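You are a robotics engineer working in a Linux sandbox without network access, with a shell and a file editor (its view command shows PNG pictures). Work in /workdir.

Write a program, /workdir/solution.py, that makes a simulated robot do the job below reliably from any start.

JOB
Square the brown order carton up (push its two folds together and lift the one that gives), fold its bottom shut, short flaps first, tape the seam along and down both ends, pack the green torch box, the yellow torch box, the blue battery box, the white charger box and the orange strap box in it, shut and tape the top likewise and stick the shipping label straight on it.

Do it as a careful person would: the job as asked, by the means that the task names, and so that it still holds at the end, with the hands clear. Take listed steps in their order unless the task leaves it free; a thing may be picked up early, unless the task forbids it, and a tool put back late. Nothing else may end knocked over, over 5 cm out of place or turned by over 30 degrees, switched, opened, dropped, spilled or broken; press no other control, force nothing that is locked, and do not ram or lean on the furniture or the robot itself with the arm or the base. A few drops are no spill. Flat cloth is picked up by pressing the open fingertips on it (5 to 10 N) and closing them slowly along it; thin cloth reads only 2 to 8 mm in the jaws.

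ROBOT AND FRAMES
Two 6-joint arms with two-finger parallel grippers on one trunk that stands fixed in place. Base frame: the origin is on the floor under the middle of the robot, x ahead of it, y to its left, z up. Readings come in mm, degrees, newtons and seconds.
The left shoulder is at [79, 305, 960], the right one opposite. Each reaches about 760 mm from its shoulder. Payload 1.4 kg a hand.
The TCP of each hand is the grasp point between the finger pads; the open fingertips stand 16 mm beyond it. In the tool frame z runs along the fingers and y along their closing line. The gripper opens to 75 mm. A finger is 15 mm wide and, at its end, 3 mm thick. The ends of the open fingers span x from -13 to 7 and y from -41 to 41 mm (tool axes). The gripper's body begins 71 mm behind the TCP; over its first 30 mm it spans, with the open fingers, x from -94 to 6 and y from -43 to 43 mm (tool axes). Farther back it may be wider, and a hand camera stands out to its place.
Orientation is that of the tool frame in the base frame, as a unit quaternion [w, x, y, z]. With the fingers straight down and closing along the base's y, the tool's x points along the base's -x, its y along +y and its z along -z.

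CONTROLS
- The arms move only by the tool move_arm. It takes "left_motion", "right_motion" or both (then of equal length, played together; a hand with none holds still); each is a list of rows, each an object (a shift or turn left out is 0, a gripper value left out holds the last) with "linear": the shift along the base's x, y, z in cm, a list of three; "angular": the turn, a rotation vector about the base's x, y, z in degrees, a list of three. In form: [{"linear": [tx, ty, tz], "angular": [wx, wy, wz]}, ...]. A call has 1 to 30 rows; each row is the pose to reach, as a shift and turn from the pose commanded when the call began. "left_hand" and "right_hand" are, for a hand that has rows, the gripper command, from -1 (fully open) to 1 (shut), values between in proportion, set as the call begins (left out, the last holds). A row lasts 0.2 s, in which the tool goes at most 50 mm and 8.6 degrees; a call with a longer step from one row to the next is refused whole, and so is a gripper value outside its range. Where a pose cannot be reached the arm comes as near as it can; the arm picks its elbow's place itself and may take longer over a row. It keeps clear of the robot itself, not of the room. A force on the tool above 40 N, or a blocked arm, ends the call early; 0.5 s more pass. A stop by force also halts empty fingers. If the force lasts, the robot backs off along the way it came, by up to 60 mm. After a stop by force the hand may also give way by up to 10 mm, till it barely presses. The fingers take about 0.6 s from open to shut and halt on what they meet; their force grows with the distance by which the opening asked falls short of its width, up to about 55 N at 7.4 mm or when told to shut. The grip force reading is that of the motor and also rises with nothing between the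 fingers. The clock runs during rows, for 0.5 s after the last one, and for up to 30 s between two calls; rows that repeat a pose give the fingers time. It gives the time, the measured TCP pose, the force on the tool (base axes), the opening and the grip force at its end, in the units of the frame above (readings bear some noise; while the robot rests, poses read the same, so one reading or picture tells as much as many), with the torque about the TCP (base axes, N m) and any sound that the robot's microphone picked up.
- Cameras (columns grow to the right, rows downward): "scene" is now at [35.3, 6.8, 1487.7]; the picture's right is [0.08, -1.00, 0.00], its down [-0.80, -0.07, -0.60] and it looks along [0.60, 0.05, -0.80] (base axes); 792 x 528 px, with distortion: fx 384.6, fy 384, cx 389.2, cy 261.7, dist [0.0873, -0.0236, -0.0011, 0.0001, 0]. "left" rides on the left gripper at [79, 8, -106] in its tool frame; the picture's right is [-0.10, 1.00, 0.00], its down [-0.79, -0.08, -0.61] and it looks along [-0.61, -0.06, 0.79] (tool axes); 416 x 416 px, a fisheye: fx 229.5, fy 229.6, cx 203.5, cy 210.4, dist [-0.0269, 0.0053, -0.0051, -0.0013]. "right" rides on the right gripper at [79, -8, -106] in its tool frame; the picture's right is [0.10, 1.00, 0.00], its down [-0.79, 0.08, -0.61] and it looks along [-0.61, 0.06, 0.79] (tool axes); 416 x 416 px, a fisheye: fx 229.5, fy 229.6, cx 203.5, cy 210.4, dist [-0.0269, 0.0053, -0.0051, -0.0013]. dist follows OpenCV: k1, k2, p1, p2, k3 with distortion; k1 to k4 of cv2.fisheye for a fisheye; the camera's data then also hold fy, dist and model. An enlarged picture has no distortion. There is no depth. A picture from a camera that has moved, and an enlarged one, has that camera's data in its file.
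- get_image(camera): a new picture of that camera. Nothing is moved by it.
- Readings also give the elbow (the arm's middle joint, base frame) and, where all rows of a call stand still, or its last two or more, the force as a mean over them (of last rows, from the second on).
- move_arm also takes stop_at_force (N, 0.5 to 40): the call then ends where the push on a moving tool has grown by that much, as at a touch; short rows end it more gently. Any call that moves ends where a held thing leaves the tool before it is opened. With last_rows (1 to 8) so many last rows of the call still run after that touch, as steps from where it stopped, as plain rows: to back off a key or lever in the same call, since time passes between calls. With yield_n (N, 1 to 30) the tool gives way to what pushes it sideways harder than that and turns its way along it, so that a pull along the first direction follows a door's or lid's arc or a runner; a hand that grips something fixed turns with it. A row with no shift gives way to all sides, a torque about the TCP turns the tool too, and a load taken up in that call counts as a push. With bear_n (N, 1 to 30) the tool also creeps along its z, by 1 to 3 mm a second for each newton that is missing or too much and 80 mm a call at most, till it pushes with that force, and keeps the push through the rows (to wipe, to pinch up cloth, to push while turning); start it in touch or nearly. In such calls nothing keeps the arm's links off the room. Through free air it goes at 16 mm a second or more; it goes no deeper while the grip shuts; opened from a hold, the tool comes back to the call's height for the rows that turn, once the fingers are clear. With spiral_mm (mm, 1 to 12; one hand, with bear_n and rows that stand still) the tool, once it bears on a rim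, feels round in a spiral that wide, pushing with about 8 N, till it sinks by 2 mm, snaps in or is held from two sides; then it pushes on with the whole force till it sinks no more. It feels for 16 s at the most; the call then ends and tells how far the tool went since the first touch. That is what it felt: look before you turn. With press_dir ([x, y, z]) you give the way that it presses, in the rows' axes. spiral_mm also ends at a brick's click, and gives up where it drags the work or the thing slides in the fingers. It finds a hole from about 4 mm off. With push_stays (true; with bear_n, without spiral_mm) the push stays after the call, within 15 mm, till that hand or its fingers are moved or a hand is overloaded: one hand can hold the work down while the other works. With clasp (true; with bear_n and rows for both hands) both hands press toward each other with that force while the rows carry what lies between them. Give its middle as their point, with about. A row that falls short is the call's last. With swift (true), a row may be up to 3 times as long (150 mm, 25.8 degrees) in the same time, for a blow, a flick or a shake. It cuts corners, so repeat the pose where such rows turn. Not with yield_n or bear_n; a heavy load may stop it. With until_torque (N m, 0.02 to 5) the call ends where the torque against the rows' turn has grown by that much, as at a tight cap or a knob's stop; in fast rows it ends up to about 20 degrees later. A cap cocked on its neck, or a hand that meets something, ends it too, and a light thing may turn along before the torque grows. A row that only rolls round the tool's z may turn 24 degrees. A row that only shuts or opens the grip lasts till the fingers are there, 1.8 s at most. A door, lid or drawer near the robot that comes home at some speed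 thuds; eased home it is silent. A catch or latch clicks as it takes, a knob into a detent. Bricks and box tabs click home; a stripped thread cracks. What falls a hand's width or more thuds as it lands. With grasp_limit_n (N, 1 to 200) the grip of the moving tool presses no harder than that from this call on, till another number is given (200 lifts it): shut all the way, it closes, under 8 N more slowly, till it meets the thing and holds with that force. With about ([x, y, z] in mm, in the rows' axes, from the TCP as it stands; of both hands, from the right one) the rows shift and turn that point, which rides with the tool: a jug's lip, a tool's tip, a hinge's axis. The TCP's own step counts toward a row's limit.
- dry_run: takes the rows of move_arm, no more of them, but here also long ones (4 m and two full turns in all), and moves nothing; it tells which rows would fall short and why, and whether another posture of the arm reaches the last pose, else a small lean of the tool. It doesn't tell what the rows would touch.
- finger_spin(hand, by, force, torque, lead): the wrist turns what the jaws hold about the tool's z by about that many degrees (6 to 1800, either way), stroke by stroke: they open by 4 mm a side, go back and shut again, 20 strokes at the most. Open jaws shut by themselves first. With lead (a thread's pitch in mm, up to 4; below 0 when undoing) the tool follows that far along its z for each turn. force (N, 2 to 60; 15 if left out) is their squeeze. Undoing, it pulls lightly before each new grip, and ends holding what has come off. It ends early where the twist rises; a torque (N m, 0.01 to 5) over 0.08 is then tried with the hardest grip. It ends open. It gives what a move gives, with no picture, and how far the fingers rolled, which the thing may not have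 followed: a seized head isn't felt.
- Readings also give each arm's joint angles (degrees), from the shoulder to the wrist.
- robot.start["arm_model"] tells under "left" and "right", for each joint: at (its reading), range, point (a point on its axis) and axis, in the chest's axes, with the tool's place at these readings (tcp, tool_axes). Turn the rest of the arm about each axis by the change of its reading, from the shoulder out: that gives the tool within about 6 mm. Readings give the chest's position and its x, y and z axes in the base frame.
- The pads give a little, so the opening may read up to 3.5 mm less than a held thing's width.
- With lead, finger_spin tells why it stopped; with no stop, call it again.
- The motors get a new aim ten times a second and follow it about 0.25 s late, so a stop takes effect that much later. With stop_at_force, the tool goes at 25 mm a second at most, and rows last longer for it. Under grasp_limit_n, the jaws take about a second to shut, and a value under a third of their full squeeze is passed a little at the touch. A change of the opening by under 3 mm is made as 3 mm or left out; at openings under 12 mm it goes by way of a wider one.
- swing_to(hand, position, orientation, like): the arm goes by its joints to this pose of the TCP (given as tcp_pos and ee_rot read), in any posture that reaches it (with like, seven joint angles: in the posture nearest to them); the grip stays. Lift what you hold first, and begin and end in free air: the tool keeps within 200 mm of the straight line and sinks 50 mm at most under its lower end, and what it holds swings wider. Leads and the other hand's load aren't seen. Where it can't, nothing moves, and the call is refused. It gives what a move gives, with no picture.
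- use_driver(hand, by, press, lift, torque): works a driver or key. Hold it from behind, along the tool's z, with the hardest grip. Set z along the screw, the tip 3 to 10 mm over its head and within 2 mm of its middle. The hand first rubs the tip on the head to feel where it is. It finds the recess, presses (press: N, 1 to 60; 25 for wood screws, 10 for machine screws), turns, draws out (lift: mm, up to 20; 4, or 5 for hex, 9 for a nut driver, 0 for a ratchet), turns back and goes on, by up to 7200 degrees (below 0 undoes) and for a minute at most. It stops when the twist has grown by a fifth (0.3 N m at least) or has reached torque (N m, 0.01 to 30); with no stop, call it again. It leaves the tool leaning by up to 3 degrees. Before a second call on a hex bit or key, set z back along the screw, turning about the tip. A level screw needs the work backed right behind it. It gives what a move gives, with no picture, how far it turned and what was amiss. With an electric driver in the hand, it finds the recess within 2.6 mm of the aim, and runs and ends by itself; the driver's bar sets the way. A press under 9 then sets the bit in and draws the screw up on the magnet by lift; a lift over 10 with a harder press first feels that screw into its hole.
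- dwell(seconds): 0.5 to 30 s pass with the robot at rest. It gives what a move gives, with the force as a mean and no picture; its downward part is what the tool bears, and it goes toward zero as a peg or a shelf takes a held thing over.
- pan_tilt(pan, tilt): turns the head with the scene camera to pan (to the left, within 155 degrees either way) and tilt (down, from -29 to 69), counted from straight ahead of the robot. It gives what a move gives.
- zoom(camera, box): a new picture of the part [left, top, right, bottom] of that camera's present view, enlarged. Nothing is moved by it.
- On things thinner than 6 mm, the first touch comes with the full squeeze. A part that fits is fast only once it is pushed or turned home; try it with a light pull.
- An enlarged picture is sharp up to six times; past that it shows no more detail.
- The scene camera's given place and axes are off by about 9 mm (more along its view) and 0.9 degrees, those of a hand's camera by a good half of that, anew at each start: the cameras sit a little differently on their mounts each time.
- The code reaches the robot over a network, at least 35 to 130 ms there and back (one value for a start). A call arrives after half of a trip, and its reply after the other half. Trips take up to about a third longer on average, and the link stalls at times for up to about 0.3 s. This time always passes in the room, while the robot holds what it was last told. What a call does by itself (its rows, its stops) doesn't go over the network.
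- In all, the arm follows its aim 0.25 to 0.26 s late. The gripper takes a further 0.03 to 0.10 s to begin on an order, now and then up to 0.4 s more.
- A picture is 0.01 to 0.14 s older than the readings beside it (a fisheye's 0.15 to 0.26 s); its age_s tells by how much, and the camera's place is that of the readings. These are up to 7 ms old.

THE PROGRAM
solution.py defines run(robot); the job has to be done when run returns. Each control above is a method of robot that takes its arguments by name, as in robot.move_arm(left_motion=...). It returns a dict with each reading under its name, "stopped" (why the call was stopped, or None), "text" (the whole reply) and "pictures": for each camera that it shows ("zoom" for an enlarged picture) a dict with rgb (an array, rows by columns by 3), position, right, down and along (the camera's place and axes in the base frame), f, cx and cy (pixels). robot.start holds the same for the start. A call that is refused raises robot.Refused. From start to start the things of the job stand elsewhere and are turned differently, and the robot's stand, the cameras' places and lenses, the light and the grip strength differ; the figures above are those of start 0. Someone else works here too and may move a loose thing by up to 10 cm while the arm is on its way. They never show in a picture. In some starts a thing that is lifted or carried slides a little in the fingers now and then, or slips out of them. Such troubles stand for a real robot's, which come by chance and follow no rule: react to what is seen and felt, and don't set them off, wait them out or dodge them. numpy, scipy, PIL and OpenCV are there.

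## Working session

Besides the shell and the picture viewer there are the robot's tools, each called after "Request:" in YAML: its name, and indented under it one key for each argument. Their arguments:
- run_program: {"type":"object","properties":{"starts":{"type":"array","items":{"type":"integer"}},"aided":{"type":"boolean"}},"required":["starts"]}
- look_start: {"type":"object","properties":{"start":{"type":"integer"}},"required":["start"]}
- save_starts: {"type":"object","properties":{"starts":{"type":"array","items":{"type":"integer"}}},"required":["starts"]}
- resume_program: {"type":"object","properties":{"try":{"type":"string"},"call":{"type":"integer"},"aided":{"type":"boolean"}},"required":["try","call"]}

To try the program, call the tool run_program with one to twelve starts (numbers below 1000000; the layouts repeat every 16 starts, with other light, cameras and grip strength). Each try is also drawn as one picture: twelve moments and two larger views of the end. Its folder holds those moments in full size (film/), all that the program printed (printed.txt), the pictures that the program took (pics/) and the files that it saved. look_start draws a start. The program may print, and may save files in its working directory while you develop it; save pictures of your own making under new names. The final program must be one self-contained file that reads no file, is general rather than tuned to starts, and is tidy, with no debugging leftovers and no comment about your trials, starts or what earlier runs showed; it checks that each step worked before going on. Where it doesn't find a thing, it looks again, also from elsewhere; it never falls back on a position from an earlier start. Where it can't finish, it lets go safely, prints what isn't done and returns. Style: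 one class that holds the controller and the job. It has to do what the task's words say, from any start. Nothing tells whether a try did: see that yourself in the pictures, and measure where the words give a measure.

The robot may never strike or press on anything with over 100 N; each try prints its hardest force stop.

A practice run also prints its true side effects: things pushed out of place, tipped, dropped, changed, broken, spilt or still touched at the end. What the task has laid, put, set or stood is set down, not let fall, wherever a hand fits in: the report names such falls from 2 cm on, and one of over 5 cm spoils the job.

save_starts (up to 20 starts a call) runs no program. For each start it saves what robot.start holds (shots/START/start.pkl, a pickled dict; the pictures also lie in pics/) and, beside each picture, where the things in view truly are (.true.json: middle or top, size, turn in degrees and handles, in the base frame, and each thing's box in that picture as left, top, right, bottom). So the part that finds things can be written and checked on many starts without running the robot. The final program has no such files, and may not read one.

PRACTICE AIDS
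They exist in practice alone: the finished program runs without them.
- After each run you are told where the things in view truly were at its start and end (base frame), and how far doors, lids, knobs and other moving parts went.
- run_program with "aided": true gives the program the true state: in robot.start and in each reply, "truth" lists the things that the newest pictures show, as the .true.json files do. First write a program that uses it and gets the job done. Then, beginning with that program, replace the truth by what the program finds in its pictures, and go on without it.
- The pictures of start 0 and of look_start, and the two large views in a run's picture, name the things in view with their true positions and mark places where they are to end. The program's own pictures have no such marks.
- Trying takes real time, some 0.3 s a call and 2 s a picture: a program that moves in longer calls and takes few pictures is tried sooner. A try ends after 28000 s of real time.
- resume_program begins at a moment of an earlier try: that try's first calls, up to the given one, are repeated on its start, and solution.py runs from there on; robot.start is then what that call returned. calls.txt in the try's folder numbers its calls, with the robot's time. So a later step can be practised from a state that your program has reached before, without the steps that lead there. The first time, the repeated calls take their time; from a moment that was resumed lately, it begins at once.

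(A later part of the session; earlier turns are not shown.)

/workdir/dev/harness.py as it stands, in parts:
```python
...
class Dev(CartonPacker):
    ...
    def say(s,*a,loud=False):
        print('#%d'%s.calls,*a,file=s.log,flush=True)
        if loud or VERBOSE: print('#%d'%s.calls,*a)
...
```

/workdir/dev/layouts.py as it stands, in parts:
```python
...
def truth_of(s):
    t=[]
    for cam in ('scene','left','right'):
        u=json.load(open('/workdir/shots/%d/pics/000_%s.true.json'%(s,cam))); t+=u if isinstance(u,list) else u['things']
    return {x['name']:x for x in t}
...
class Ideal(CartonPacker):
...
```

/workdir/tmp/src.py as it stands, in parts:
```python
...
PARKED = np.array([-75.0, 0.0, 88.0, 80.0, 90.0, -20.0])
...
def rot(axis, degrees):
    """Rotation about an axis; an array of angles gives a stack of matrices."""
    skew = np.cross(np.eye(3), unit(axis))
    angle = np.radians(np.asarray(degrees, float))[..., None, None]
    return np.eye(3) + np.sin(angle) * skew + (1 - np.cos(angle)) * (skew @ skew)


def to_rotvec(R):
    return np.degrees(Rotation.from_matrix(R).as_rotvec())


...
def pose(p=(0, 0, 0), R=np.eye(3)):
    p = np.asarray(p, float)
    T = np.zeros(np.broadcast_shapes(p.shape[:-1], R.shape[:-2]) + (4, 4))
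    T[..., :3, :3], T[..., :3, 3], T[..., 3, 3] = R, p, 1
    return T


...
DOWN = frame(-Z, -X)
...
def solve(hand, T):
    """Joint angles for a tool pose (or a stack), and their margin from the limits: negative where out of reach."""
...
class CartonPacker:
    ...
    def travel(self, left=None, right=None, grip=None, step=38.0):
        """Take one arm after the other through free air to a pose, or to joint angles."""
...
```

```bash
cd /workdir; cat dev/build.py; cat dev/harness.py 2>/dev/null | head -120; cat dev/fo.sh dev/pl.sh dev/lg.sh; ls dev
```

```text
import sys,glob,base64,os
# usage: build.py [final] | [exp=dev/x.py] [from=run:call] [until=step]
def source(): return ''.join(open(f).read() for f in sorted(glob.glob('/workdir/src/*.py')))
if __name__=='__main__':
    a=dict(x.split('=') if '=' in x else (x,1) for x in sys.argv[1:]); s=source()
    if 'final' not in a:
        st=None
        if 'from' in a:
            r,c=a['from'].split(':'); st=base64.b64encode(open(glob.glob('/workdir/runs/%s*/state_%s.pkl'%(r,c))[0],'rb').read()).decode()
        s=s[:s.index('def run(robot)')]+'STATE=%r\nUNTIL=%r\nBEGIN=%r\nVERBOSE=%r\nKEEP=%r\nPEEK=%r\n'%(st,a.get('until'),a.get('begin'),int(a.get('v',0)),'keep' in a,a.get('peek'))+open('/workdir/dev/harness.py').read()
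        if 'exp' in a: s+='\n'+open(a['exp']).read()
    compile(s,'solution','exec'); open('/workdir/solution.py','w').write(s)
import pickle, base64, time, traceback, sys
np.set_printoptions(precision=1, suppress=True, linewidth=220)
class Dev(CartonPacker):
    def __init__(s, robot):
        super().__init__(robot); s.calls=0; s.truth={}; s.done=0; s.log=open('log.txt','w')
        if STATE: vars(s).update(pickle.loads(base64.b64decode(STATE)))
        else: s.note(robot.start)
        if isinstance(s.tint,dict): s.tint=s.tint['scene']; s.fresh=True
    def say(s,*a,loud=False):
        print('#%d'%s.calls,*a,file=s.log,flush=True)
        if loud or VERBOSE: print('#%d'%s.calls,*a)
    def save(s):
        d={k:v for k,v in vars(s).items() if k not in('robot','log')}; d['reading']={k:v for k,v in s.reading.items() if k not in('pictures','truth','arm_model','text')}
        pickle.dump(d,open('state_%d.pkl'%s.calls,'wb'))
    def note(s,r):
        for t in r.get('truth') or []: s.truth[t['name'].replace('brown order ','')]=dict(t,call=s.calls)
    def where(s):
        f=sys._getframe(2); names=[]
        while f:
            if f.f_code.co_name not in('call','send','play','go','go_both','wrapped','work','run','<module>','<lambda>') and f.f_globals is globals(): names.append('%s:%d'%(f.f_code.co_name,f.f_lineno))
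            f=f.f_back
        return '<'.join(names[:2])
    def call(s,control,**k):
        s.save(); s.calls+=1; r=super().call(control,**k); s.note(r)
        extra=[l for l in r['text'].split('\n') if not l.startswith(('clock','left_','right_','chest','head','stops so far','left joints','right joints')) and control=='move_arm']
        if extra: s.say('!',s.where(),extra,loud='heard' not in extra[0])
        if control in('zoom','get_image'): print('#%d'%s.calls,control,s.where(),s.brief(),file=s.log,flush=True)
        return r
    def brief(s):
        t={n:v for n,v in s.truth.items() if v['call']==s.calls}; c=t.get('carton')
        return (c and (c['centre'],c['yaw'],c['tilt'])), ' '.join('%s %g'%(''.join(w[0] if w!='back' else 'k' for w in n.split()[1:]),v['now']) for n,v in sorted(t.items()) if 'now' in v)
    def play(s,rows,grip=None,**k):
        w=s.where(); super().play(rows,grip,**k)
        for h in rows: print('#%d'%s.calls,w,h[0],'p',s.tool(h)[:3,3],'lag',s.lag(h),'F',np.array(s.reading[h+'_ft_force']),'w',s.width(h),'q',solve(h,s.tool(h))[0].round().astype(int),file=s.log,flush=True)
        if any(w.startswith(k+':') or k=='fold_long_flap' and k in w for k in (PEEK or '').split(',') if k): s.peek(w)
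    def peek(s,tag):
        # practice only: one more picture, to log the truth
        if not PEEK: return
        P=s.body()[:3,3]+Z*60; s.close_up(P,330); t=s.truth; g=t.get('red tape gun'); o=[]
        if s.load['right'] is not None and g and g['call']==s.calls and s.gun_grip is not None:
            G=s.tool('right')@inverse(s.gun_grip); o=['gun err',G[:3,3]-g['centre'],'roller',apply(inverse(s.rim()),apply(G,ROLLER)),g['yaw'],g['tilt']]
        s.say('peek',tag,s.brief(),*o,s.sounds.count('rip'),s.box_truth())
    def box_truth(s):
        b=s.true_body(); o=[]
        for k in GOODS:
            t=[v for n,v in s.truth.items() if n.startswith(k) and 'size' in v]
            if t and t[0]['call']==s.calls:
                p=np.array(t[0]['centre'])
                if s.load['left'] is not None and np.linalg.norm(p-s.tool('left')[:3,3])<70: o.append('%s HELD %s'%(k[0],apply(inverse(s.tool('left')),p)))
                if b and np.abs(p-b[0])[:2].max()<125: o.append('%s %s y%d t%d'%(k[0],p-b[0]*(1,1,0),wrap(t[0]['yaw']-b[1]-90,180),t[0]['tilt']))
        return ' '.join(o)
    def true_body(s):
        t=s.truth; w=[t.get('carton %s wall'%n) for n in('left','right')]
        if all(w) and all(x['call']==s.calls for x in w):
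            d=np.subtract(w[0]['centre'],w[1]['centre']); return np.mean([x['centre'] for x in w],0),np.degrees(np.arctan2(-d[0],d[1])),w[0]['now']
        c=t.get('carton')
        if c and c['call']==s.calls and not s.lying and s.shear>88:
            yaw=wrap(c['yaw']+90,180); u=rot(Z,yaw)@X; p=np.array(c['centre']); return p-u*91.5*np.sign(u@(p-s.body()[:3,3])),yaw,0
    def compare(s,name,args):
        key={'see_gun':('gun','red tape gun'),'see_label':('label','shipping label'),'see_box':(args and args[0],)*2}.get(name)
        if key:
            t=[v for n,v in s.truth.items() if n.startswith(key[1]) and 'size' in v]; P=s.poses[key[0]]
            if t: s.say(name,key[0],P[:3,3],'err',P[:3,3]-t[0]['centre'],'%.1f'%wrap(heading(P)-t[0]['yaw'],90),loud=t[0]['call']==s.calls and np.linalg.norm(P[:3,3]-t[0]['centre'])>5)
        elif name in('see_carton','see_tube'):
            b=s.true_body(); s.say(name,s.place,'%.1f'%s.shear,b and ('err',s.body()[:3,3]-b[0],round(float(wrap(s.place[2]-b[1],180)),1),b[2]))
        elif name=='see_boards':
            t=s.truth.get('order board'); P=s.poses['order board']; B=s.poses['tools board']
            s.say('order',t and (P[:2,3]-t['centre'][:2],round(wrap(heading(P)-t['yaw'],180),1)),'tools',B[:2,3],round(heading(B),1),'label in board',apply(inverse(B),s.poses['label'][:3,3]),'card','card' in s.solids and s.solids['card'][0][0][:3,3])
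    def steps(s):
        all_=super().steps()
        def wrap_step(i,name,step):
            def go():
                s.done=i; s.say('STEP',i,name,'t=%.0f'%s.reading['clock'])
                try: step()
                except RuntimeError as e: s.say('Trouble',repr(e)[12:],'<'.join('%s:%d'%(f.name,f.lineno) for f in traceback.extract_tb(e.__traceback__)[:0:-1] if f.name not in('play','go','wrapped','go_both','<lambda>')),loud=True); raise
                s.done=i+1; s.save()
            return name,go
        first=int(BEGIN) if BEGIN else s.done
        return [wrap_step(i,*x) for i,x in enumerate(all_) if first<=i<(int(UNTIL) if UNTIL else 99)]
def _moved(s,k,v):
    r=CartonPacker.box_has_moved(s,k,v); s.say('moved?',k,r,loud=r); return r
Dev.box_has_moved=_moved
def _hook(name):
    def wrapped(s,*a,**k):
        r=getattr(CartonPacker,name)(s,*a,**k); s.compare(name,a); return r
    setattr(Dev,name,wrapped)
for _n in dir(CartonPacker):
    if _n.startswith('see_'): _hook(_n)
def main(c): c.work()
def run(robot):
    c=Dev(robot)
    try:
        if vars(c).pop('fresh',0): c.overview()
        main(c)
    except Exception as e: c.say('FAILED',repr(e),'<'.join('%s:%d'%(f.name,f.lineno) for f in traceback.extract_tb(e.__traceback__)[:-7:-1]),loud=True)
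    c.save(); c.say('END step %d t=%.0f cpu=%.0f'%(c.done,c.reading['clock'],time.process_time()),loud=True)
    if not KEEP: robot.get_image(camera='scene'); robot.pan_tilt(pan=150,tilt=-29)
def _label(s,L,profile):
    r=CartonPacker.label_at(s,L,profile); t=s.truth.get('shipping label'); b=s.true_body()
    s.say('label_at',r[0][:3,3],'%.1f fit %.2f'%(heading(r[0]),r[1]),t and t['call']==s.calls and (t['centre'],t['yaw'],t['tilt']),b and (b[0],round(float(b[1]),1))); return r
Dev.label_at=_label
def _roll(s,*a,**k):
    r=CartonPacker.roll(s,*a,**k); s.say('ROLL',a[-1][:2],a[-1][3:] and a[-1][3],'->',r[0],[x for x in s.sounds if x]); return r
Dev.roll=_roll
def _sight(s,*a,**k):
    CartonPacker.sight_gun(s,*a,**k); g=s.truth.get('red tape gun'); G=shifted(s.held_gun(),s.roller_error)
    s.say('ROLL sight',s.roller_error,g and g['call']==s.calls and ('centre err',G[:3,3]-g['centre'],g['yaw'],round(heading(G)),g['tilt'],round(float(np.degrees(np.arccos(G[2,2]))))))
Dev.sight_gun=_sight
def ends(c):
    """practice only: both hand cameras look at the end walls"""
    W=c.body(); goals={}
    for h,sd in SIDE.items():
        best=None
        for az,el,dist in itertools.product((20,35,50),(25,40),(230,270)):
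            d=rot(Z,c.place[2]+sd*az)@vec(0,sd*np.cos(np.radians(el)),np.sin(np.radians(el))); wall=W[:3,3]+sd*125*rot(Z,c.place[2])@Y; eye=wall+dist*d
            for roll in range(0,360,30):
                R=frame(-d,rot(d,roll)@Z)@frame(vec(-0.45,0,0.89),X).T; T=pose(eye-R@vec(79,0,-106),R); r=min(c.room(h,T[None],c.obstacles(),0)[0],30)-0.2*az
                if best is None or r>best[0]: best=(r,T)
        goals[h]=best[1]
    for h in HANDS:
#!/bin/bash
# usage: fo.sh run from-pattern  : flap log
sed -n "/$2/,\$p" /workdir/runs/$1/log.txt | grep -E "zoom|push|fold_flaps|Trouble|!" | sed -E 's/<(fold|succ|see|locate)[a-z_]*:[0-9]+//g; s/close_up:[0-9]+//; s/ w [0-9.]+ q.*//; s/(kw|lw|rw|ltf|rtf) [-0-9.]+ ?//g; s/\.0\b//g; s/[][(),'"'"']//g; s/  +/ /g' | cut -c1-130
#!/bin/bash
# carton places per step
for r in "$@"; do echo "== $r squeezes $(bash /workdir/dev/lg.sh $r 'squeeze' | grep -c ' l p')"; bash /workdir/dev/lg.sh $r 'see_carton|see_tube|STEP|Trouble' 70 | sed -n '/STEP 2/,$p' | sed -E "s/ \('err'.*//; s/ None//; s/^#[0-9]+ see_(carton|tube) //; s/(STEP [0-9]+).*/\n\1/; s/\.[0-9]* / /; s/\.[0-9]* / /" | uniq | tr '\n' ' ' | sed -E 's/ +/ /g; s/(#[0-9]+) STEP/\n\1 S/g'; echo; done
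#!/bin/bash
# usage: lg.sh run [egrep pattern] [width]
grep -vE "^#[0-9]+ (zoom|get_image)" /workdir/runs/$1*/log.txt | grep -E "${2:-.}" | sed -E "s/<(main|go):[0-9]+//; s/ g \[.*//; s/(kw|lw|rw) [-0-9.]+ ?//g; s/array\(//; s/  +/ /g" | cut -c1-${3:-210}
all.py
build.py
cards.json
common.py
ctl.py
e1.py
e10.py
e11.py
e12.py
e13.py
e14.py
e15.py
e16.py
e17.py
e18.py
e19.py
e2.py
e20.py
e21.py
e22.py
e23.py
e24.py
e25.py
e26.py
e27.py
e28.py
e29.py
e2b.py
e2c.py
e3.py
e30.py
e31.py
e32.py
e33.py
e34.py
e35.py
e36.py
e3b.py
e4.py
e40.py
e41.py
e42.py
e5.py
e50.py
e51.py
e52.py
e53.py
e54.py
e6.py
e60.py
e61.py
e62.py
e63.py
e64.py
e65.py
e7.py
e70.py
e71.py
e7b.py
e8.py
e9.py
e9b.py
e9c.py
ed.py
fl.sh
fo.sh
geo.py
harness.py
held.py
kin.py
last.py
layouts.py
lg.sh
mk.py
off.py
picn.py
pl.sh
rl.sh
sheet.py
util.py
```

View /workdir/tmp/s.png

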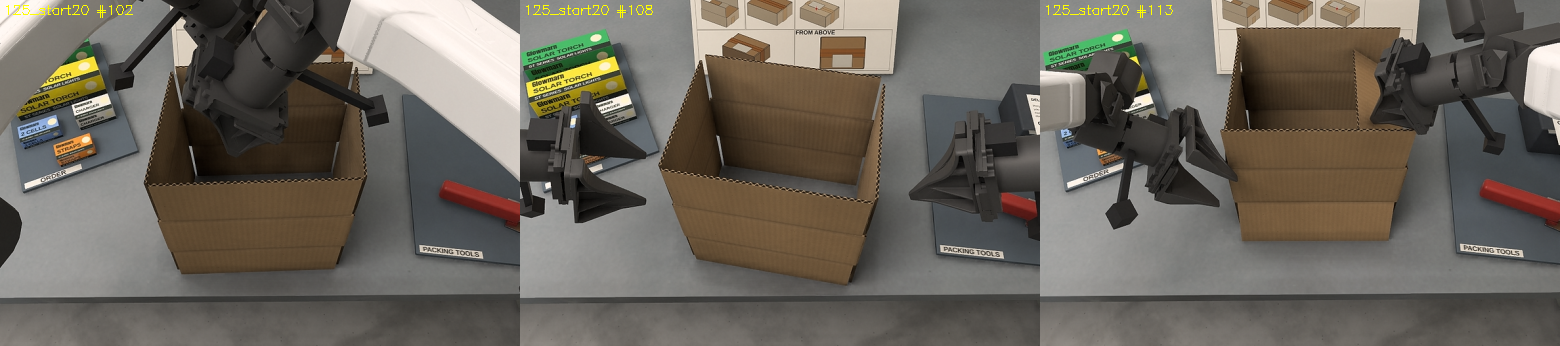

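```bash
cd /workdir; sed -n '/STEP 5/,$p' runs/125_start20/log.txt | head -60 | sed -E 's/<(go|main):[0-9]+//; s/ q \[.*//; s/  +/ /g' | cut -c1-210
```

```text
#99 STEP 5 spread the long flaps t=205
#100 travel:807<reach_for:1100 l p [ 478.3 30.1 1063.5] lag [ 0.3 0. -1.2] F [ 2.7 -1.5 2.2] w 0.0
#101 travel:807<reach_for:1100 r p [ 341. 31.3 1065.3] lag [-0.7 0.9 -2.4] F [ 0.3 -0.2 0.2] w 0.0
#102 zoom close_up:857<locate:910 (([320.0, 7.0, 879.0], -88.0, 90), 'kbf 0 ktf 2.3 kw 95.3 fbf 0.1 lbf 0 lw 84.7 rbf -0 rw 84.7')
#102 see_carton [412.6 0.3 1.5] 84.3 ('err', array([ 1.1, -0.7, -0.8]), -0.1, 84.7)
#103 spread_flaps:1324<succeeds:1924 l p [ 512.8 44.2 1009.8] lag [29.6 10.2 2.6] F [-7.7 -0.3 0.9] w 0.0
#103 spread_flaps:1324<succeeds:1924 r p [ 310.2 16.6 1008.1] lag [-39.2 -9.5 -9.7] F [7. 0.8 0.8] w 0.0
#104 spread_flaps:1325<succeeds:1924 l p [ 484.7 29.9 1061.7] lag [-0.8 -0.9 1.8] F [ 0.1 0.7 -0.4] w 0.0
#104 spread_flaps:1325<succeeds:1924 r p [ 334.9 32.1 1064.7] lag [ 1.4 0.1 -0.6] F [-2.1 -1.1 -0.8] w 0.0
#105 zoom close_up:857<locate:910 (([317.0, 21.0, 879.0], -100.0, 90), 'kbf -1.5 ktf 0.8 kw 89.9 fbf -1.5 lbf 0 lw 90.1 rbf -0 rw 90.1')
#105 see_carton [412.2 2.6 -10.1] 89.5 ('err', array([ 4.7, -1.4, -0.8]), 0.5, 90.1)
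#105 STEP 6 fold the bottom shut t=220
#106 travel:807<reach_for:1100 l p [347.5 188.1 982.4] lag [ 0.4 -0.5 0.8] F [1.5 1. 1.2] w 64.3
#107 travel:807<reach_for:1100 r p [ 324.9 -164.6 985.6] lag [-0.8 0.3 -0.7] F [ 1.1 -0.2 0.3] w 0.0
#108 zoom close_up:857<locate:910 (([317.0, 21.0, 879.0], -100.0, 90), 'kbf -1.5 fbf -1.5 lbf 0 ltf 0 lw 90.1 rbf -0 rtf -0 rw 90.1')
#108 see_carton [411.3 3.6 -10.6] 90.2 ('err', array([ 3.8, -0.4, -0.8]), 0.1, 90.1)
#109 fold_flaps:1343<succeeds:1924 l p [354. 138.4 954.6] lag [-20.3 -14.6 -1.3] F [-0.9 5.7 2.8] w 64.6
#109 fold_flaps:1343<succeeds:1924 r p [335.2 -91.9 973.2] lag [-4.9 11.5 -5. ] F [-2. -7.5 4. ] w 0.0
#110 fold_flaps:1345<succeeds:1924 l p [371.1 139.5 926.6] lag [-37.2 -16.5 -18.2] F [2.3 9.9 8.3] w 64.9
#110 fold_flaps:1345<succeeds:1924 r p [347.1 -82.4 957.2] lag [-24.8 -0.6 -43.5] F [ -3. -10.4 18.3] w 0.0
#111 fold_flaps:1347<succeeds:1924 r p [427.1 -97.3 974.2] lag [-23.5 0.1 -64.2] F [ -1.5 -11.7 21.8] w 0.0
#112 fold_flaps:1349<succeeds:1924 l p [366.7 116.7 924. ] lag [ 23.7 -4.1 -19.4] F [-7.1 11.1 8.8] w 47.9
#113 zoom close_up:857<locate:910 (([394.0, -19.0, 876.0], -90.0, 90), 'kbf -1.5 kw 91.2 fbf -0.9 lbf 6.2 ltf 0 lw 88.8 rbf 52.3 rw 88.8')
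#113 see_carton [463.8 -27.1 -0.3] 90.2 ('err', array([-22.2, -5.6, 3.2]), 0.2, 88.8)
#114 fold_flaps:1355<succeeds:1924 r p [ 590.8 -60.5 1005.8] lag [-7.7 10.7 -3. ] F [-0.8 -2.1 -0.2] w 0.0
#115 push:1292<fold_long_flap:1300 r p [ 516.5 -50.6 1001.4] lag [-19.3 8.4 -7.3] F [ 2.1 -1.3 2. ] w 0.0
#116 zoom close_up:857<locate:910 (([387.0, -24.0, 879.0], -102.0, 90), 'kbf -1.5 kw 63.2 fbf -22.8 lbf 6.1 ltf -0.7 lw 116.8 rbf 43.7 rw 116.8')
#116 see_carton [474.7 -39. -12.2] 90.2 ('err', array([ -1.3, -38. , -0.8]), -0.3, 116.8)
#117 push:1292<fold_long_flap:1300 r p [491.2 -86.7 982. ] lag [-25.2 -3.4 -26.7] F [ 3.4 -1.3 5. ] w 0.0
#118 zoom close_up:857<locate:910 (([386.0, -24.0, 879.0], -102.0, 90), 'kbf -1.4 kw 63.6 fbf -17.5 lbf 6.1 ltf -0.7 lw 116.4 rbf 36.8 rw 116.4')
#118 see_carton [474.6 -40.2 -12.4] 90.2 ('err', array([ -0.9, -38.2, -0.8]), -0.4, 116.4)
#119 push:1292<fold_long_flap:1300 r p [489.7 -94.9 969.8] lag [-24.2 -5.9 -38. ] F [ 1.5 -1.1 7.3] w 0.0
#120 zoom close_up:857<locate:910 (([387.0, -24.0, 879.0], -102.0, 90), 'kbf -1.4 kw 63.7 fbf -18.2 lbf 6.1 ltf -0.8 lw 116.3 rbf 38 rw 116.3')
#120 see_carton [474.6 -40.2 -12.4] 90.2 ('err', array([ -1.4, -37.7, -0.8]), -0.5, 116.3)
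#121 push:1292<fold_long_flap:1301 r p [ 492.5 -102. 958. ] lag [-35.7 -12.2 -60.7] F [ 0.4 -3.1 12.6] w 0.0
#122 zoom close_up:857<locate:910 (([387.0, -24.0, 879.0], -102.0, 90), 'kbf -1.4 kw 63.7 fbf -19.1 lbf 6.1 ltf -1 lw 116.3 rbf 39.3 rw 116.3')
#122 see_carton [474.5 -40.3 -12.5] 90.2 ('err', array([ -2. , -37.8, -0.8]), -0.4, 116.3)
#123 push:1292<fold_long_flap:1300 r p [ 492.6 -101.3 958.8] lag [-30.5 0.8 -37. ] F [ 0.4 -3.7 9.1] w 0.0
#124 zoom close_up:857<locate:910 (([387.0, -24.0, 879.0], -102.0, 90), 'kbf -1.4 kw 63.7 fbf -19.1 lbf 6.1 ltf -1 lw 116.3 rbf 39.3 rw 116.3')
#124 see_carton [474.6 -40.3 -12.5] 90.2 ('err', array([ -1.9, -37.8, -0.8]), -0.4, 116.3)
#125 push:1292<fold_long_flap:1301 r p [ 493. -103.5 955.7] lag [-36.4 -10.7 -58.4] F [ 1.1 -3.5 12.5] w 0.0
#126 zoom close_up:857<locate:910 (([388.0, -24.0, 879.0], -102.0, 90), 'kbf -1.4 kw 63.7 fbf -19.1 lbf 6.1 ltf -1 lw 116.3 rbf 39.4 rw 116.3')
#126 see_carton [474.6 -40. -12.5] 90.2 ('err', array([ -1.9, -37.5, -0.8]), -0.4, 116.3)
#127 fold_flaps:1357<succeeds:1924 l p [357.8 109.7 958.3] lag [-1.9 -0.1 0.9] F [ 0.6 -0.4 0.6] w 57.5
#128 fold_flaps:1359<succeeds:1924 l p [ 427.1 48.9 1007.4] lag [ 6.9 -8.4 5.1] F [-6.5 3.7 -3.8] w 57.5
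#129 fold_flaps:1360<succeeds:1924 l p [ 430.6 49.5 1009. ] lag [ 9.8 -10.6 1.4] F [-2.1 4. 0.6] w 39.8
#130 push:1292<fold_long_flap:1300 l p [492.9 38.8 988.4] lag [ 4.3 -1.5 -4.4] F [-2. 0.7 0.1] w 39.4
#131 zoom close_up:857<locate:910 (([479.0, 31.0, 880.0], -118.0, 91), 'kbf -1.2 fbf -5.5 ftf -2.2 lbf 5.8 lw 95.6 rbf 28.5 rtf 0.7 rw 95.6')
#131 see_carton [560.5 -6.4 -28. ] 90.2 ('err', array([-3.5, -1.9, -0.8]), 0.3, 95.6)
#131 Trouble ('the left arm does not reach that far') reachable:273<rows_through:699<push:1292<fold_long_flap:1300<fold_flaps:1361
#132 back_off:821<let_go:1911 l p [ 475.6 40. 1003.4] lag [-0.3 -1.2 2.6] F [ 2.1 -0.9 0.9] w 39.4
#133 back_off:821<let_go:1911 r p [ 465.4 -163.4 953.4] lag [ 0.5 -0.1 3.1] F [1.7 0.9 0.1] w 0.0
#134 travel:807<park:824 l p [ 117.3 567.7 1048.7] lag [-1.4 -0.8 0.2] F [-0.1 0.7 -0.1] w 39.4
#135 travel:807<park:824 r p [ 117.5 -567. 1049.1] lag [-1.6 0.2 -0.2] F [-0.5 0.5 0.6] w 0.0
#136 get_image overview:841<succeeds:1923 (([464.0, 34.0, 879.0], -122.0, 90), '')
#136 STEP 6 fold the bottom shut t=286
#137 travel:807<reach_for:1100 l p [555.9 189.1 985.2] lag [-2.4 -0. -1.8] F [-2. -0.9 0.5] w 63.6
#138 travel:807<reach_for:1100 r p [ 427.2 -139.3 984. ] lag [-1.8 1. 0.9] F [-2. 0.2 -1. ] w 0.0
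#139 zoom close_up:857<locate:910 (([464.0, 34.0, 879.0], -122.0, 90), 'kbf -1.1 fbf -8.4 lbf 5.8 ltf -1.3 lw 90.2 rbf 28.5 rtf 0.7 rw 90.2')
#139 see_carton [543.5 -13.5 -32.4] 90.2 ('err', array([ 1. , 1.5, -0.8]), -0.4, 90.2)
```

```bash
cd /workdir; cat src/e_tape.py
```

```text
    # ------------------------------------------------------------ the tape gun

    def holding(self, G, *pushes):
        """The right hand's command that has the gun at G, bearing its weight and pushing as given."""
        return loaded('right', G @ self.gun_grip, (GUN_WEIGHT * Z, apply(G, GUN_CENTROID)), *pushes)

    def held_gun(self):
        return self.tool('right') @ inverse(self.gun_grip)

    def take_gun(self, slant=None):
        grip = handle_grip(slant)
        for _ in range(4):
            self.see_gun()
            G = self.poses['gun']
            self.travel(right=shifted(G @ grip, 85 * Z), grip={'right': 60})
            self.see_gun()
            if rows_between(G, self.poses['gun'], 9, 5) > 1:
                continue
            if self.descend('right', G @ grip, 40 * Z) < 9:
                self.grip('right', 0, rest=5)
                if 17 < self.width('right') < 29:
                    self.gun_grip, self.roller_error = inverse(G) @ self.tool('right'), np.zeros(3)
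                    self.load['right'] = placed(inverse(self.gun_grip), GUN_BEADS)
                    del self.solids['gun']
                    self.go(right=self.holding(shifted(G, 70 * Z)), step=15)
                    return
            self.grip('right', 60)
            self.go(right=shifted(G @ grip, 85 * Z))
            self.park('right')
        raise RuntimeError('the tape gun could not be taken')

    def lay_gun(self, G):
        self.travel(right=self.holding(shifted(G, 60 * Z)), step=28)
        self.go(right=[self.holding(shifted(G, 12 * Z)), shifted(G @ self.gun_grip, -2 * Z)], step=10, rest=3)
        self.load['right'] = None
        self.grip('right', 60)
        self.set_gun(G)
        self.go(right=shifted(self.aim['right'], 85 * Z))

    def ready_place(self):
        """Where the gun lies crosswise on its board, so that the hand can take it either way round."""
        def merit(G):
            raised = shifted(G, 70 * Z)
            holds = [handle_grip(slant) for slant in (None, HIGH_SLANT, LOW_SLANT)]
            grips = [shifted(G @ hold, height * Z) for hold in holds for height in (0, 85)]
            grips += [loaded('right', raised @ hold, (GUN_WEIGHT * Z, raised[:3, 3])) for hold in holds]
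            q, margin = solve('right', np.array(grips))
            hand, gun = self.beads('right', q, 60)[:, UPPER_BEADS:], placed(G, GUN_BEADS)
            return min(margin.min(), *(gap_to_solids(beads, self.solids['feeder'], floor=0).min() for beads in (hand, gun)))

        places = [self.poses['tools board'] @ level(x, y, yaw, GUN_HEIGHT - TABLE)
                  for y, yaw, x in itertools.product((-60, -45, -30, -75), (-90, -100, -80, -110, -70), (-85, -100, -70))]
        return max(places, key=lambda G: min(merit(G), 22))

    def lay_gun_ready(self):
        place = self.ready_place()
        self.take_gun()
        self.poses.setdefault('gun home', self.poses['gun'])
        self.lay_gun(place)
        self.park('right')
        self.see_gun()

    def put_gun_back(self):
        for _ in range(3):
            self.take_gun()
            self.lay_gun(self.poses['gun home'])
            self.park('right')
            self.see_gun()
            if rows_between(self.poses['gun'], self.poses['gun home'], 25, 12) < 1:
                return
        raise RuntimeError('the tape gun is not back in its place')

    # ------------------------------------------------------------ taping

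    def seam(self):
        """Frame in the middle of the shut flaps, as the right hand's readings have it when the roller is there."""
        return shifted(self.rim(), CARD / 2 * Z - self.roller_error)

    def rolling(self, y, z, attitude, force=(0, 0)):
        """The right hand's command that has the roller at (y, z) in the seam's plane, pushing along y and z."""
        seam = self.seam()
        G = seam @ gun_on_seam(y, z, *attitude)
        return self.holding(G, (seam[:3, :3] @ vec(0, *force), apply(G, ROLLER)))

    def roll(self, *stages, step=8):
        """Take the gun through stages, each as rolling takes it. Returns where the roller got to, and whether tape came off the roll."""
        self.sounds = []
        self.go(right=[self.rolling(*stage) for stage in stages], step=step, turn=4, rest=2)
        return apply(inverse(self.seam()) @ self.held_gun(), ROLLER), 'rip' in self.sounds

    def sight_gun(self, on_top=False):
        """Look where the roller truly is and whether the gun has turned in the jaws. On the carton, the roller's height is known."""
        def seen_at(*error):
            return pose(roller + error[:3], from_rotvec(error[3:]) @ G[:3, :3]) @ pose(-ROLLER)

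        def model(*error):
            return gun_layers(seen_at(*error), from_behind=G[1, 0] < -0.6)

        def turned(angle):
            error = (tcp - roller) - rot(G[:3, 1], angle) @ (tcp - roller)
            return vec(*error[:2], self.rim()[2, 3] + CARD / 2 + 12 - roller[2] if on_top else -7, *(angle * G[:3, 1]))

        G, tcp = self.held_gun(), self.tool('right')[:3, 3]
        roller = apply(G, ROLLER)
        view = self.close_up(apply(G, (10, -15, 0)), 170, bare=True)
        tape, red, dark = (likeness(view, colour) for colour in ('tape', 'red', 'dark'))
        both = np.maximum(tape, red)
        scores = [score * (120 / view['f']) ** 2 for score in (both.clip(-1, 0), both.clip(0), (red.clip(0) - tape.clip(0)) / 2, dark)]
        error = max((fitted(view, scores, model, turned(angle), (8, 8, 0.01 if on_top else 2, 1.5, 1.5, 1.5)) for angle in (0, -9, 9)),
                    key=lambda error: covered(view, scores, model(*error)) - 0.02 * error[3:] @ error[3:])
        if agreement(view, [both], model(*error)) < 0.3:
            raise RuntimeError('the tape gun is not where the hand should hold it')
        if abs(error[3:] @ G[:3, 1]) > 5:
            self.gun_grip[:3, :3] = rot(Y, -error[3:] @ G[:3, 1]) @ self.gun_grip[:3, :3]
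        self.roller_error = roller + error[:3] - apply(self.held_gun(), ROLLER)

    def pinning(self, height=0.0, force=(0, 0)):
        """The left hand pinning the carton by its seam, above the right arm and with its camera clear of that arm's elbow."""
        rim = self.rim()
        tip = apply(rim, (-4, -20, CARD / 2 + height))
        return loaded('left', at_tip(tip, rot(Z, -22) @ rot(Y, -45) @ DOWN), (rim[:3, :3] @ vec(0, *force), tip))

    def left_end_attitude(self):
        """The gun's attitude for the left end wall that leaves the right arm the most room."""
        seam, obstacles = self.seam(), self.obstacles('carton')
        left = self.beads('left', solve('left', self.pinning())[0], 0)
        stages = ((110, 12, (0, -6)), (147, 0, (0, 0)), (AT_WALL, -TAIL, (-7, 0)), (AT_WALL + 6, -TAIL, (0, 0)))

        def merit(attitude):
            margins = solve('right', np.array([self.rolling(y, z, attitude, force) for y, z, force in stages]))[1]
            q, _ = solve('right', np.array([seam @ gun_on_seam(y, z, *attitude) @ self.gun_grip for y, z, _ in stages]))
            right = self.beads('right', q, bare=True)
            rooms = (gap_to_beads(right, left) - 15, 4 * margins, 2 * gap_to_solids(right[:, UPPER_BEADS:], obstacles),
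                     3 * gap_to_solids(right[:, UPPER_BEADS:], [solid(seam, (0, 0, -100), (WIDTH, LENGTH, 200))]))
            change = (attitude - (58, 10, -3)) / vec(4, 5, 3)
            return -((40 - np.min(rooms, 1)).clip(0) ** 2).sum() - 12 * change @ change

        return max(np.array(list(itertools.product((53, 56, 59, 62), (8, 11, 14, 17, 20), (-4, -2, 0, 2))), float), key=merit)

    def tape_right_end(self):
        """Press the tape's end on the right wall and roll up over the edge."""
        upright, low = ((-10, 0, tilt + (0 if self.lower == OPEN else 4)) for tilt in (0, 5))
        for aside in (0, 0, 10, -10):
            self.travel(right=self.rolling(-AT_WALL - 50, -50, low), step=28)
            self.see_carton()
            self.sight_gun()
            self.roller_error[0] += aside
            (_, y, _), _ = self.roll((-AT_WALL, -TAIL, low), (-AT_WALL, -TAIL, low, (6.5, 0)))
            self.roller_error[1] -= np.clip(y + AT_WALL - 5, -12, 15)
            if self.roll((-AT_WALL, -23, upright, (6, 0)), (-AT_WALL, -8, upright, (4.5, 0)))[1]:
                break
            self.roll((-AT_WALL, -8, upright), (-AT_WALL - 40, -8, upright), step=20)
        else:
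            raise RuntimeError('the tape does not stick')
        for lift in (0, 1, 2, 3):
            (_, y, z), _ = self.roll((-AT_WALL, 2, upright, (3, lift)), (-138, 8, upright, (2.3, lift)), (-132, 12, upright, (1.8, lift - 0.7)))
            if y > -129 and z > 5:
                self.roll((-122, 12, upright, (1.5, -3)), (-108, 12, (-8, 0, 0), (1.5, -5)), (-90, 12, (-5, 0, 0), (1.5, -6)))
                return
        raise RuntimeError('the roller does not come over the edge')

    def tape_along(self, start, end):
        """Roll from one stage on the seam to another, and once more if no tape comes off."""
        for _ in range(3):
            self.sight_gun(on_top=True)
            if self.roll((*start, (0, -6)), (*end, (1, -6.5)))[1]:
                return
            self.roll(end, (end[0], 45, end[2]), (start[0] - 15, 45, start[2]), (start[0] - 15, *start[1:]), (start[0] - 15, *start[1:], (0, -6)), step=14)
        raise RuntimeError('the tape does not stick')

    def tape_left_end(self, attitude):
        """Roll over the left edge and down the wall. Returns whether tape came off there."""
        for further in (0, 6, 12):
            (_, _, z), _ = self.roll(*((y + further, z, attitude, force) for y, z, force in (
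                (128, 12, (1, -3.5)), (136, 10, (1, -2.5)), (141, 0, (0.5, -1.5)), (141, -10, (-0.5, -0.5)))))
            if z < -2:
                break
        else:
            raise RuntimeError('the roller does not come over the edge')
        for force in (7, 8.5, 10):
            self.roll((AT_WALL, -16, attitude, (-force, 0)))
            _, stuck = self.roll((AT_WALL, -TAIL, attitude, (-force, -1.5)))
            self.roll((AT_WALL + 3, -TAIL + 8, attitude))
            if stuck:
                return True
            self.roll((AT_WALL + 3, -16, attitude))
        return False

    def hold_flaps(self):
        self.reach_for(lambda: {'left': shifted(self.on_near_flap(self.rim(), 90), 50 * Z)}, self.see_carton, grip={'left': 40})
        self.go(left=[self.on_near_flap(self.rim(), 90), self.on_near_flap(self.rim(), 90, 8, beyond=8)], step=12, rest=2)
        self.holding_flaps = True

    def tape_shows(self):
        """Whether tape is seen on the seam from end to end."""
        view = self.close_up(self.rim()[:3, 3], 170)
        xs, ys = np.meshgrid(np.linspace(-6, 6, 5), np.arange(-116, 117, 2.0))
        scores, _ = sampled(view, likeness(view, 'tape'), apply(self.rim(), np.stack([xs, ys, np.full(xs.shape, CARD / 2)], -1)))
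        return (scores.mean(1) > 0).all()

    def tape_seam(self):
        """Up the right end, along the seam and down the left end. The left hand holds the flaps until the tape does."""
        if not self.holding_flaps:
            self.hold_flaps()
        self.take_gun(HIGH_SLANT if self.lower == OPEN else LOW_SLANT)
        self.tape_right_end()
        self.tape_along((-85, 12, (-5, 0, 0)), (22, 12, (0, 0, 0)))

        T = self.tool('left')
        self.holding_flaps = False
        self.go(left=[T, shifted(T, (0, 10, 25)), shifted(T, (0, 60, 55))], step=14, grip={'left': 46})
        self.travel(left=ALOFT, grip={'left': 0})
        self.see_carton()
        attitude = self.left_end_attitude()
        self.roll((50, 12, attitude, (0, -5.5)))
        self.tape_along((55, 12, attitude), (110, 12, attitude))
        self.see_carton()
        self.travel(left=self.pinning(30))
        self.go(left=[self.pinning(), self.pinning(0, (0, -8)), self.pinning(0, (3, -9))], step=8, rest=2)
        stuck = self.tape_left_end(attitude)
        self.go(left=[self.pinning(), self.pinning(30)], step=12, grip={'left': 6})
        self.travel(left=ALOFT)
        self.roll((AT_WALL + 12, -20, attitude), (AT_WALL + 12, 30, attitude), (100, 55, 0.6 * attitude), (0, 40, 0.1 * attitude), step=20)
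        self.lay_gun(self.poses['gun'])
        self.park()
        self.see_carton()
        if not (stuck and self.tape_shows()):
            raise RuntimeError('the tape has a gap')
```

```bash
cd /workdir; for r in 125_start18 125_start24; do echo == $r; sed -n '/STEP 5/,$p' runs/$r/log.txt | grep -E "fold_flaps:13[45][0-9]|see_carton|spread" | head -26 | sed -E 's/<(go|main|succeeds):[0-9]+//; s/  +/ /g' | cut -c1-170; done; grep -E "^#(106|107|109|110|111|112) " runs/125_start20/log.txt | sed -E 's/<(go|main|succeeds):[0-9]+//; s/  +/ /g' | cut -c1-170
```

```text
== 125_start18
#95 STEP 5 spread the long flaps t=192
#98 see_carton [413.7 42.2 5.7] 88.5 ('err', array([ 2.7, -1.8, -0.8]), -0.2, 88.7)
#99 spread_flaps:1324 l p [ 513.9 97. 1009.7] lag [24.8 9.3 3.5] F [-6. -1.4 1.2] w 0.0 q [ 20 26 73 45 70 -26]
#99 spread_flaps:1324 r p [ 304.9 49.1 1006.7] lag [-33.2 -11.2 -8.6] F [6.2 0.7 1.8] w 0.0 q [ 49 19 78 59 64 -43]
#100 spread_flaps:1325 l p [ 482.6 82.3 1059.3] lag [-0.4 0.3 4.3] F [-0.8 0.6 -0.8] w 0.0 q [ 23 23 64 56 71 -23]
#100 spread_flaps:1325 r p [ 335. 61.1 1065. ] lag [ 0.9 0.7 -0.9] F [-0.6 -1. -1.9] w 0.0 q [ 47 31 48 77 64 -45]
#101 see_carton [422.4 46.7 0. ] 89.0 ('err', array([ 6.4, -1.8, -0.8]), 0.5, 89.8)
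#104 see_carton [421.9 47.9 -0.2] 89.9 ('err', array([ 5.9, -0.6, -0.8]), 0.3, 89.8)
#105 fold_flaps:1343 l p [332.1 157.8 965.8] lag [ -8.2 -4.5 -12.8] F [-3.3 4. 5.5] w 64.2 q [ -1 -3 131 36 16 -71]
#105 fold_flaps:1343 r p [364.2 -58.2 973.4] lag [-7.7 10.9 -6.2] F [-0.5 -5.9 3.6] w 0.0 q [ 25 5 109 35 47 -49]
#106 fold_flaps:1345 l p [338.1 144.6 933.2] lag [-12.1 7.2 -25.7] F [-0.2 1.4 5.8] w 64.5 q [ 2 -1 137 18 18 -62]
#106 fold_flaps:1345 r p [363. -37.1 938.1] lag [-11.4 -13.5 -24. ] F [-3. -0.1 2.6] w 0.0 q [ 29 10 112 28 50 -46]
#107 fold_flaps:1347 r p [443.9 -38.4 936.4] lag [ -9.1 -12.1 -27.2] F [-0.6 0.6 4.8] w 0.0 q [ 23 26 90 38 47 -53]
#108 fold_flaps:1349 l p [384.5 132.2 948.3] lag [ -4.7 19.9 -43.2] F [-3.1 -1.3 7. ] w 48.4 q [ 2 13 123 15 31 34]
#109 see_carton [442.7 44.5 0.7] 89.9 ('err', array([-1.3, -1.5, -0.8]), -0.2, 89.9)
#110 fold_flaps:1355 r p [ 590.7 -10.4 1022.7] lag [-29.6 34.5 -20.1] F [ 1. -7.5 2.9] w 0.0 q [ 18 45 52 31 42 -36]
#112 see_carton [448. 43.4 3.7] 89.9 ('err', array([-1. , -3.1, -4.8]), 0.1, 89.9)
#114 see_carton [444.2 43.9 2.1] 89.9 ('err', array([-1.8, -1.6, -2.8]), -0.1, 90.0)
#116 see_carton [444.4 43.6 2. ] 89.9 ('err', array([-1.6, -1.9, -2.8]), -0.2, 90.1)
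#118 see_carton [444.9 43.6 2.2] 89.9 ('err', array([-1.6, -1.9, -2.8]), 0.2, 90.0)
#120 see_carton [448.2 44.2 2.2] 89.9 ('err', array([-1.8, -1.3, -0.8]), -0.1, 89.9)
#121 fold_flaps:1357 l p [349.3 143.3 955.7] lag [-1.1 -1.2 3.6] F [ 1.9 1.1 -0.1] w 57.4 q [ 2 0 131 23 18 -57]
#122 fold_flaps:1359 l p [ 387.2 111.7 1012.4] lag [ 0.9 0.4 -0.3] F [-2.1 0.3 -1.5] w 57.4 q [ 14 7 98 53 39 -64]
#125 see_carton [449.4 46.5 1.9] 89.9 ('err', array([ 0.4, -0.5, 1.2]), -0.3, 89.0)
#127 see_carton [449.5 46.2 2.2] 89.9 ('err', array([ 1. , -0.8, 1.2]), 0.2, 89.0)
#129 see_carton [449.5 46.2 2.2] 89.9 ('err', array([ 1. , -0.8, 1.2]), 0.2, 89.0)
== 125_start24
#131 STEP 5 spread the long flaps t=333
#134 see_carton [416. -6.9 2.7] 80.0 ('err', array([ 2. , -3.4, -0.8]), 0.0, 81.3)
#135 spread_flaps:1324 l p [ 512.9 30.8 1007.9] lag [32.1 10.5 4.8] F [-7.4 0.5 0.2] w 0.0 q [ 27 34 61 49 72 -22]
#135 spread_flaps:1324 r p [ 308.4 13.2 1006.1] lag [-34.3 -7.6 -6.9] F [5.5 0.3 1.3] w 0.0 q [ 45 13 87 57 64 -44]
#136 spread_flaps:1325 l p [ 487.1 16.2 1062.2] lag [-0. 0.3 1.3] F [-0.6 0.3 -0.3] w 0.0 q [ 30 33 49 60 74 -20]
#136 spread_flaps:1325 r p [ 338.4 29. 1065.1] lag [ 0.4 1. -1. ] F [-3.8 -4.1 -3.4] w 0.0 q [ 44 24 58 74 64 -45]
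#137 see_carton [414.9 -2.8 -10.3] 88.8 ('err', array([ 5.9, -2.8, -0.8]), 0.1, 89.2)
#140 see_carton [413.8 -1.6 -10.3] 89.6 ('err', array([ 4.8, -1.6, -0.8]), 0.1, 89.2)
#141 fold_flaps:1343 l p [343.5 120.6 966.5] lag [ -7.3 -2.1 -14.4] F [-1.6 4. 4.5] w 64.2 q [ 6 8 118 48 15 -83]
#141 fold_flaps:1343 r p [338.7 -92.7 971.9] lag [-5.2 6.8 -3.6] F [-0.3 -4.8 5.5] w 0.0 q [ 23 -7 122 29 50 -41]
#142 fold_flaps:1345 l p [350.5 108.6 933.9] lag [-13. 9.4 -27.5] F [0.3 0.5 5.9] w 64.4 q [ 9 9 125 29 17 -72]
#142 fold_flaps:1345 r p [341.2 -75.2 938.6] lag [-14.8 -13.2 -24.5] F [-0.1 0.9 5.2] w 0.0 q [ 26 -2 125 21 53 -38]
#143 fold_flaps:1347 r p [420.3 -92.2 936.5] lag [-12.4 -9.5 -25.5] F [-0.2 0. 5.5] w 0.0 q [ 18 13 107 29 50 -47]
#144 fold_flaps:1349 l p [392.3 89.7 944.1] lag [ -0.9 18.7 -41.7] F [-4.1 1.8 6.5] w 48.5 q [ 9 21 111 23 30 30]
#145 see_carton [433.2 -9.6 -9. ] 89.6 ('err', array([-1.8, -3.1, 0.2]), 0.1, 89.3)
#146 fold_flaps:1355 r p [ 558.8 -58.1 1016.2] lag [-11.3 8. -13.8] F [ 3.3 -1.3 1.6] w 0.0 q [ 15 29 79 17 43 -32]
#149 see_carton [439.6 -11.2 -7.1] 89.6 ('err', array([ 0.1, -1.2, 0.2]), -0.1, 89.0)
#151 see_carton [439.4 -10.3 -7.4] 89.6 ('err', array([-0.6, -0.3, 0.2]), -0.1, 89.1)
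#153 see_carton [440.2 -10.3 -7.1] 89.6 ('err', array([-0.3, -0.3, 0.2]), -0.1, 89.1)
#155 see_carton [440.2 -10.6 -7. ] 89.6 ('err', array([-0.3, -0.6, 0.2]), -0.0, 89.1)
#156 fold_flaps:1357 l p [360.5 109.6 942.3] lag [-3.6 -5.3 16.6] F [-0.1 -0.2 -0.4] w 57.4 q [ 7 9 126 19 16 -55]
#157 fold_flaps:1359 l p [392.3 72.5 998.8] lag [-1.7 -6.2 12.9] F [-1.6 -0.4 -0.2] w 57.4 q [ 19 12 97 48 37 -61]
#160 see_carton [443.1 -10.7 -7.4] 89.6 ('err', array([-1.9, -0.7, 1.2]), -0.2, 89.1)
#162 see_carton [443.1 -10.7 -7.4] 89.6 ('err', array([ 1.1, -0.7, 0.2]), -0.1, 89.1)
#164 see_carton [443. -10.8 -7.4] 89.6 ('err', array([ 2. , -0.8, 0.2]), -0.1, 89.1)
#167 see_carton [442. -10. -7.] 90.0 ('err', array([ 5. , -1. , 0.2]), 0.2, 89.1)
#106 travel:807<reach_for:1100 l p [347.5 188.1 982.4] lag [ 0.4 -0.5 0.8] F [1.5 1. 1.2] w 64.3 q [ -8 -1 124 48 15 -80]
#107 travel:807<reach_for:1100 r p [ 324.9 -164.6 985.6] lag [-0.8 0.3 -0.7] F [ 1.1 -0.2 0.3] w 0.0 q [ 1 -14 130 37 28 -60]
#109 fold_flaps:1343 l p [354. 138.4 954.6] lag [-20.3 -14.6 -1.3] F [-0.9 5.7 2.8] w 64.6 q [ 4 9 117 50 19 -87]
#109 fold_flaps:1343 r p [335.2 -91.9 973.2] lag [-4.9 11.5 -5. ] F [-2. -7.5 4. ] w 0.0 q [ 24 -8 123 28 52 -39]
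#110 fold_flaps:1345 l p [371.1 139.5 926.6] lag [-37.2 -16.5 -18.2] F [2.3 9.9 8.3] w 64.9 q [ 4 10 122 33 23 -77]
#110 fold_flaps:1345 r p [347.1 -82.4 957.2] lag [-24.8 -0.6 -43.5] F [ -3. -10.4 18.3] w 0.0 q [ 26 -5 124 23 57 -37]
#111 fold_flaps:1347 r p [427.1 -97.3 974.2] lag [-23.5 0.1 -64.2] F [ -1.5 -11.7 21.8] w 0.0 q [ 17 9 106 30 49 -43]
#112 fold_flaps:1349 l p [366.7 116.7 924. ] lag [ 23.7 -4.1 -19.4] F [-7.1 11.1 8.8] w 47.9 q [ 6 21 113 36 35 33]
```

```bash
cd /workdir; cat > dev/e80.py <<'EOF'
import re
def main(c):
    c.travel(PARKED,PARKED,grip={'left':0,'right':0})
    first=True
    for z in (780,900,1020,1140):
        for y in (0,-80,-150,-220):
            A=c.aim['right']; R=rot(Y,-20)@DOWN
            xs=np.arange(380,150,-10.)
            poses=[pose((380,-400,1000),R),pose((380,y,z),R)]+[pose((x,y,z),R) for x in xs]
            rows=[{'linear': ((T[:3, 3] - A[:3, 3]) / 10).tolist(), 'angular': to_rotvec(T[:3, :3] @ A[:3, :3].T).tolist()} for T in poses]
            r=c.robot.dry_run(right_motion=rows)
            if first: print(r['text'][:900]); first=False
            lines=[l for l in r['text'].split('\n') if 'body' in l]
            c.say(z,y,[round(float(solve('right',T)[1])) for T in poses[2::4]],r['text'][:330].replace('\n',' | '))
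EOF
python3 dev/build.py exp=dev/e80.py; python3 - <<'EOF'
exec(open('/workdir/dev/layouts.py').read())
for s in range(16):
    t=truth_of(s)
    c=[v for k,v in t.items() if k.endswith('carton')][0] if isinstance(t,dict) else [v for v in t if v['name'].endswith('carton')][0]
    I=Ideal(s); print(s,I.place.round())
EOF
```

```text
Traceback (most recent call last):
  File "<stdin>", line 4, in <module>
IndexError: list index out of range
```

Request:
run_program:
  starts: [31]

```text
start 31: the program ran to its end; ended at 13 s after 20 calls; force stops 0; side effects: none; picture: runs/126_start31/film.png
truly, at the start (base frame, mm): brown order carton middle [336.0, 176.0, 742.0], turned -98.0 degrees; green torch box middle [603.0, 442.0, 776.0], turned -92.0 degrees; brown order carton inside top [295.0, 182.0, 833.0], turned -98.0 degrees; yellow torch box middle [513.0, 445.0, 776.0], turned -92.0 degrees; blue battery box middle [435.0, 500.0, 759.0], turned -92.0 degrees; white charger box middle [431.0, 396.0, 765.0], turned -92.0 degrees; orange strap box middle [363.0, 450.0, 760.0], turned -92.0 degrees; shipping label middle [493.0, -369.0, 823.0], turned -87.0 degrees; brown order carton back wall middle [312.0, -2.0, 752.0], turned to 178.0 degrees (shut 90.0, open 0.0); brown order carton back bottom flap middle [219.0, 11.0, 752.0], turned to 0.0 degrees (shut 90.0, open 0.0); brown order carton back top flap middle [405.0, -15.0, 752.0], turned to 0.0 degrees (shut 90.0, open 0.0); brown order carton front bottom flap middle [243.0, 189.0, 742.0], turned to 0.0 degrees (shut 90.0, open 0.0); brown order carton left wall middle [341.0, 211.0, 749.0], turned to 2.0 degrees (shut 90.0, open 0.0); brown order carton left bottom flap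 middle [252.0, 224.0, 749.0], turned to 0.0 degrees (shut 90.0, open 0.0); brown order carton front top flap middle [429.0, 164.0, 742.0], turned to 0.0 degrees (shut 90.0, open 0.0); brown order carton left top flap middle [430.0, 199.0, 749.0], turned to 0.0 degrees (shut 90.0, open 0.0)
truly, at the end (base frame, mm): brown order carton middle [336.0, 176.0, 742.0], turned -98.0 degrees; green torch box middle [603.0, 442.0, 776.0], turned -92.0 degrees; brown order carton inside top [295.0, 182.0, 833.0], turned -98.0 degrees; yellow torch box middle [513.0, 445.0, 776.0], turned -92.0 degrees; blue battery box middle [435.0, 500.0, 759.0], turned -92.0 degrees; white charger box middle [431.0, 396.0, 765.0], turned -92.0 degrees; orange strap box middle [363.0, 450.0, 760.0], turned -92.0 degrees; shipping label middle [493.0, -369.0, 823.0], turned -87.0 degrees
truly, parts that move: brown order carton back wall turns from 90 (shut) to 0 (open) degrees: 178 at the start, 178 to 178 on the way, 178 at the end; brown order carton back bottom flap turns from 90 (shut) to 0 (open) degrees: 0 at the start, 0 to 0 on the way, 0 at the end; brown order carton back top flap turns from 90 (shut) to 0 (open) degrees: 0 at the start, 0 to 0 on the way, 0 at the end; brown order carton front bottom flap turns from 90 (shut) to 0 (open) degrees: 0 at the start, 0 to 0 on the way, 0 at the end; brown order carton left wall turns from 90 (shut) to 0 (open) degrees: 2 at the start, 2 to 2 on the way, 2 at the end; brown order carton left bottom flap turns from 90 (shut) to 0 (open) degrees: 0 at the start, 0 to 0 on the way, 0 at the end; brown order carton front top flap turns from 90 (shut) to 0 (open) degrees: 0 at the start, 0 to 0 on the way, 0 at the end; brown order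 carton left top flap turns from 90 (shut) to 0 (open) degrees: 0 at the start, 0 to 0 on the way, 0 at the end
right hand would fall short: row 12, 13, 14, 15, 16, 17, 18, 19, 20, 21, 22, 23, 24, 25 (row 12: the arm would meet the robot's body; short by 8.0 mm and 0.0 degrees; no clear posture reaches the last pose from here)
#2 END step 0 t=8 cpu=1
```

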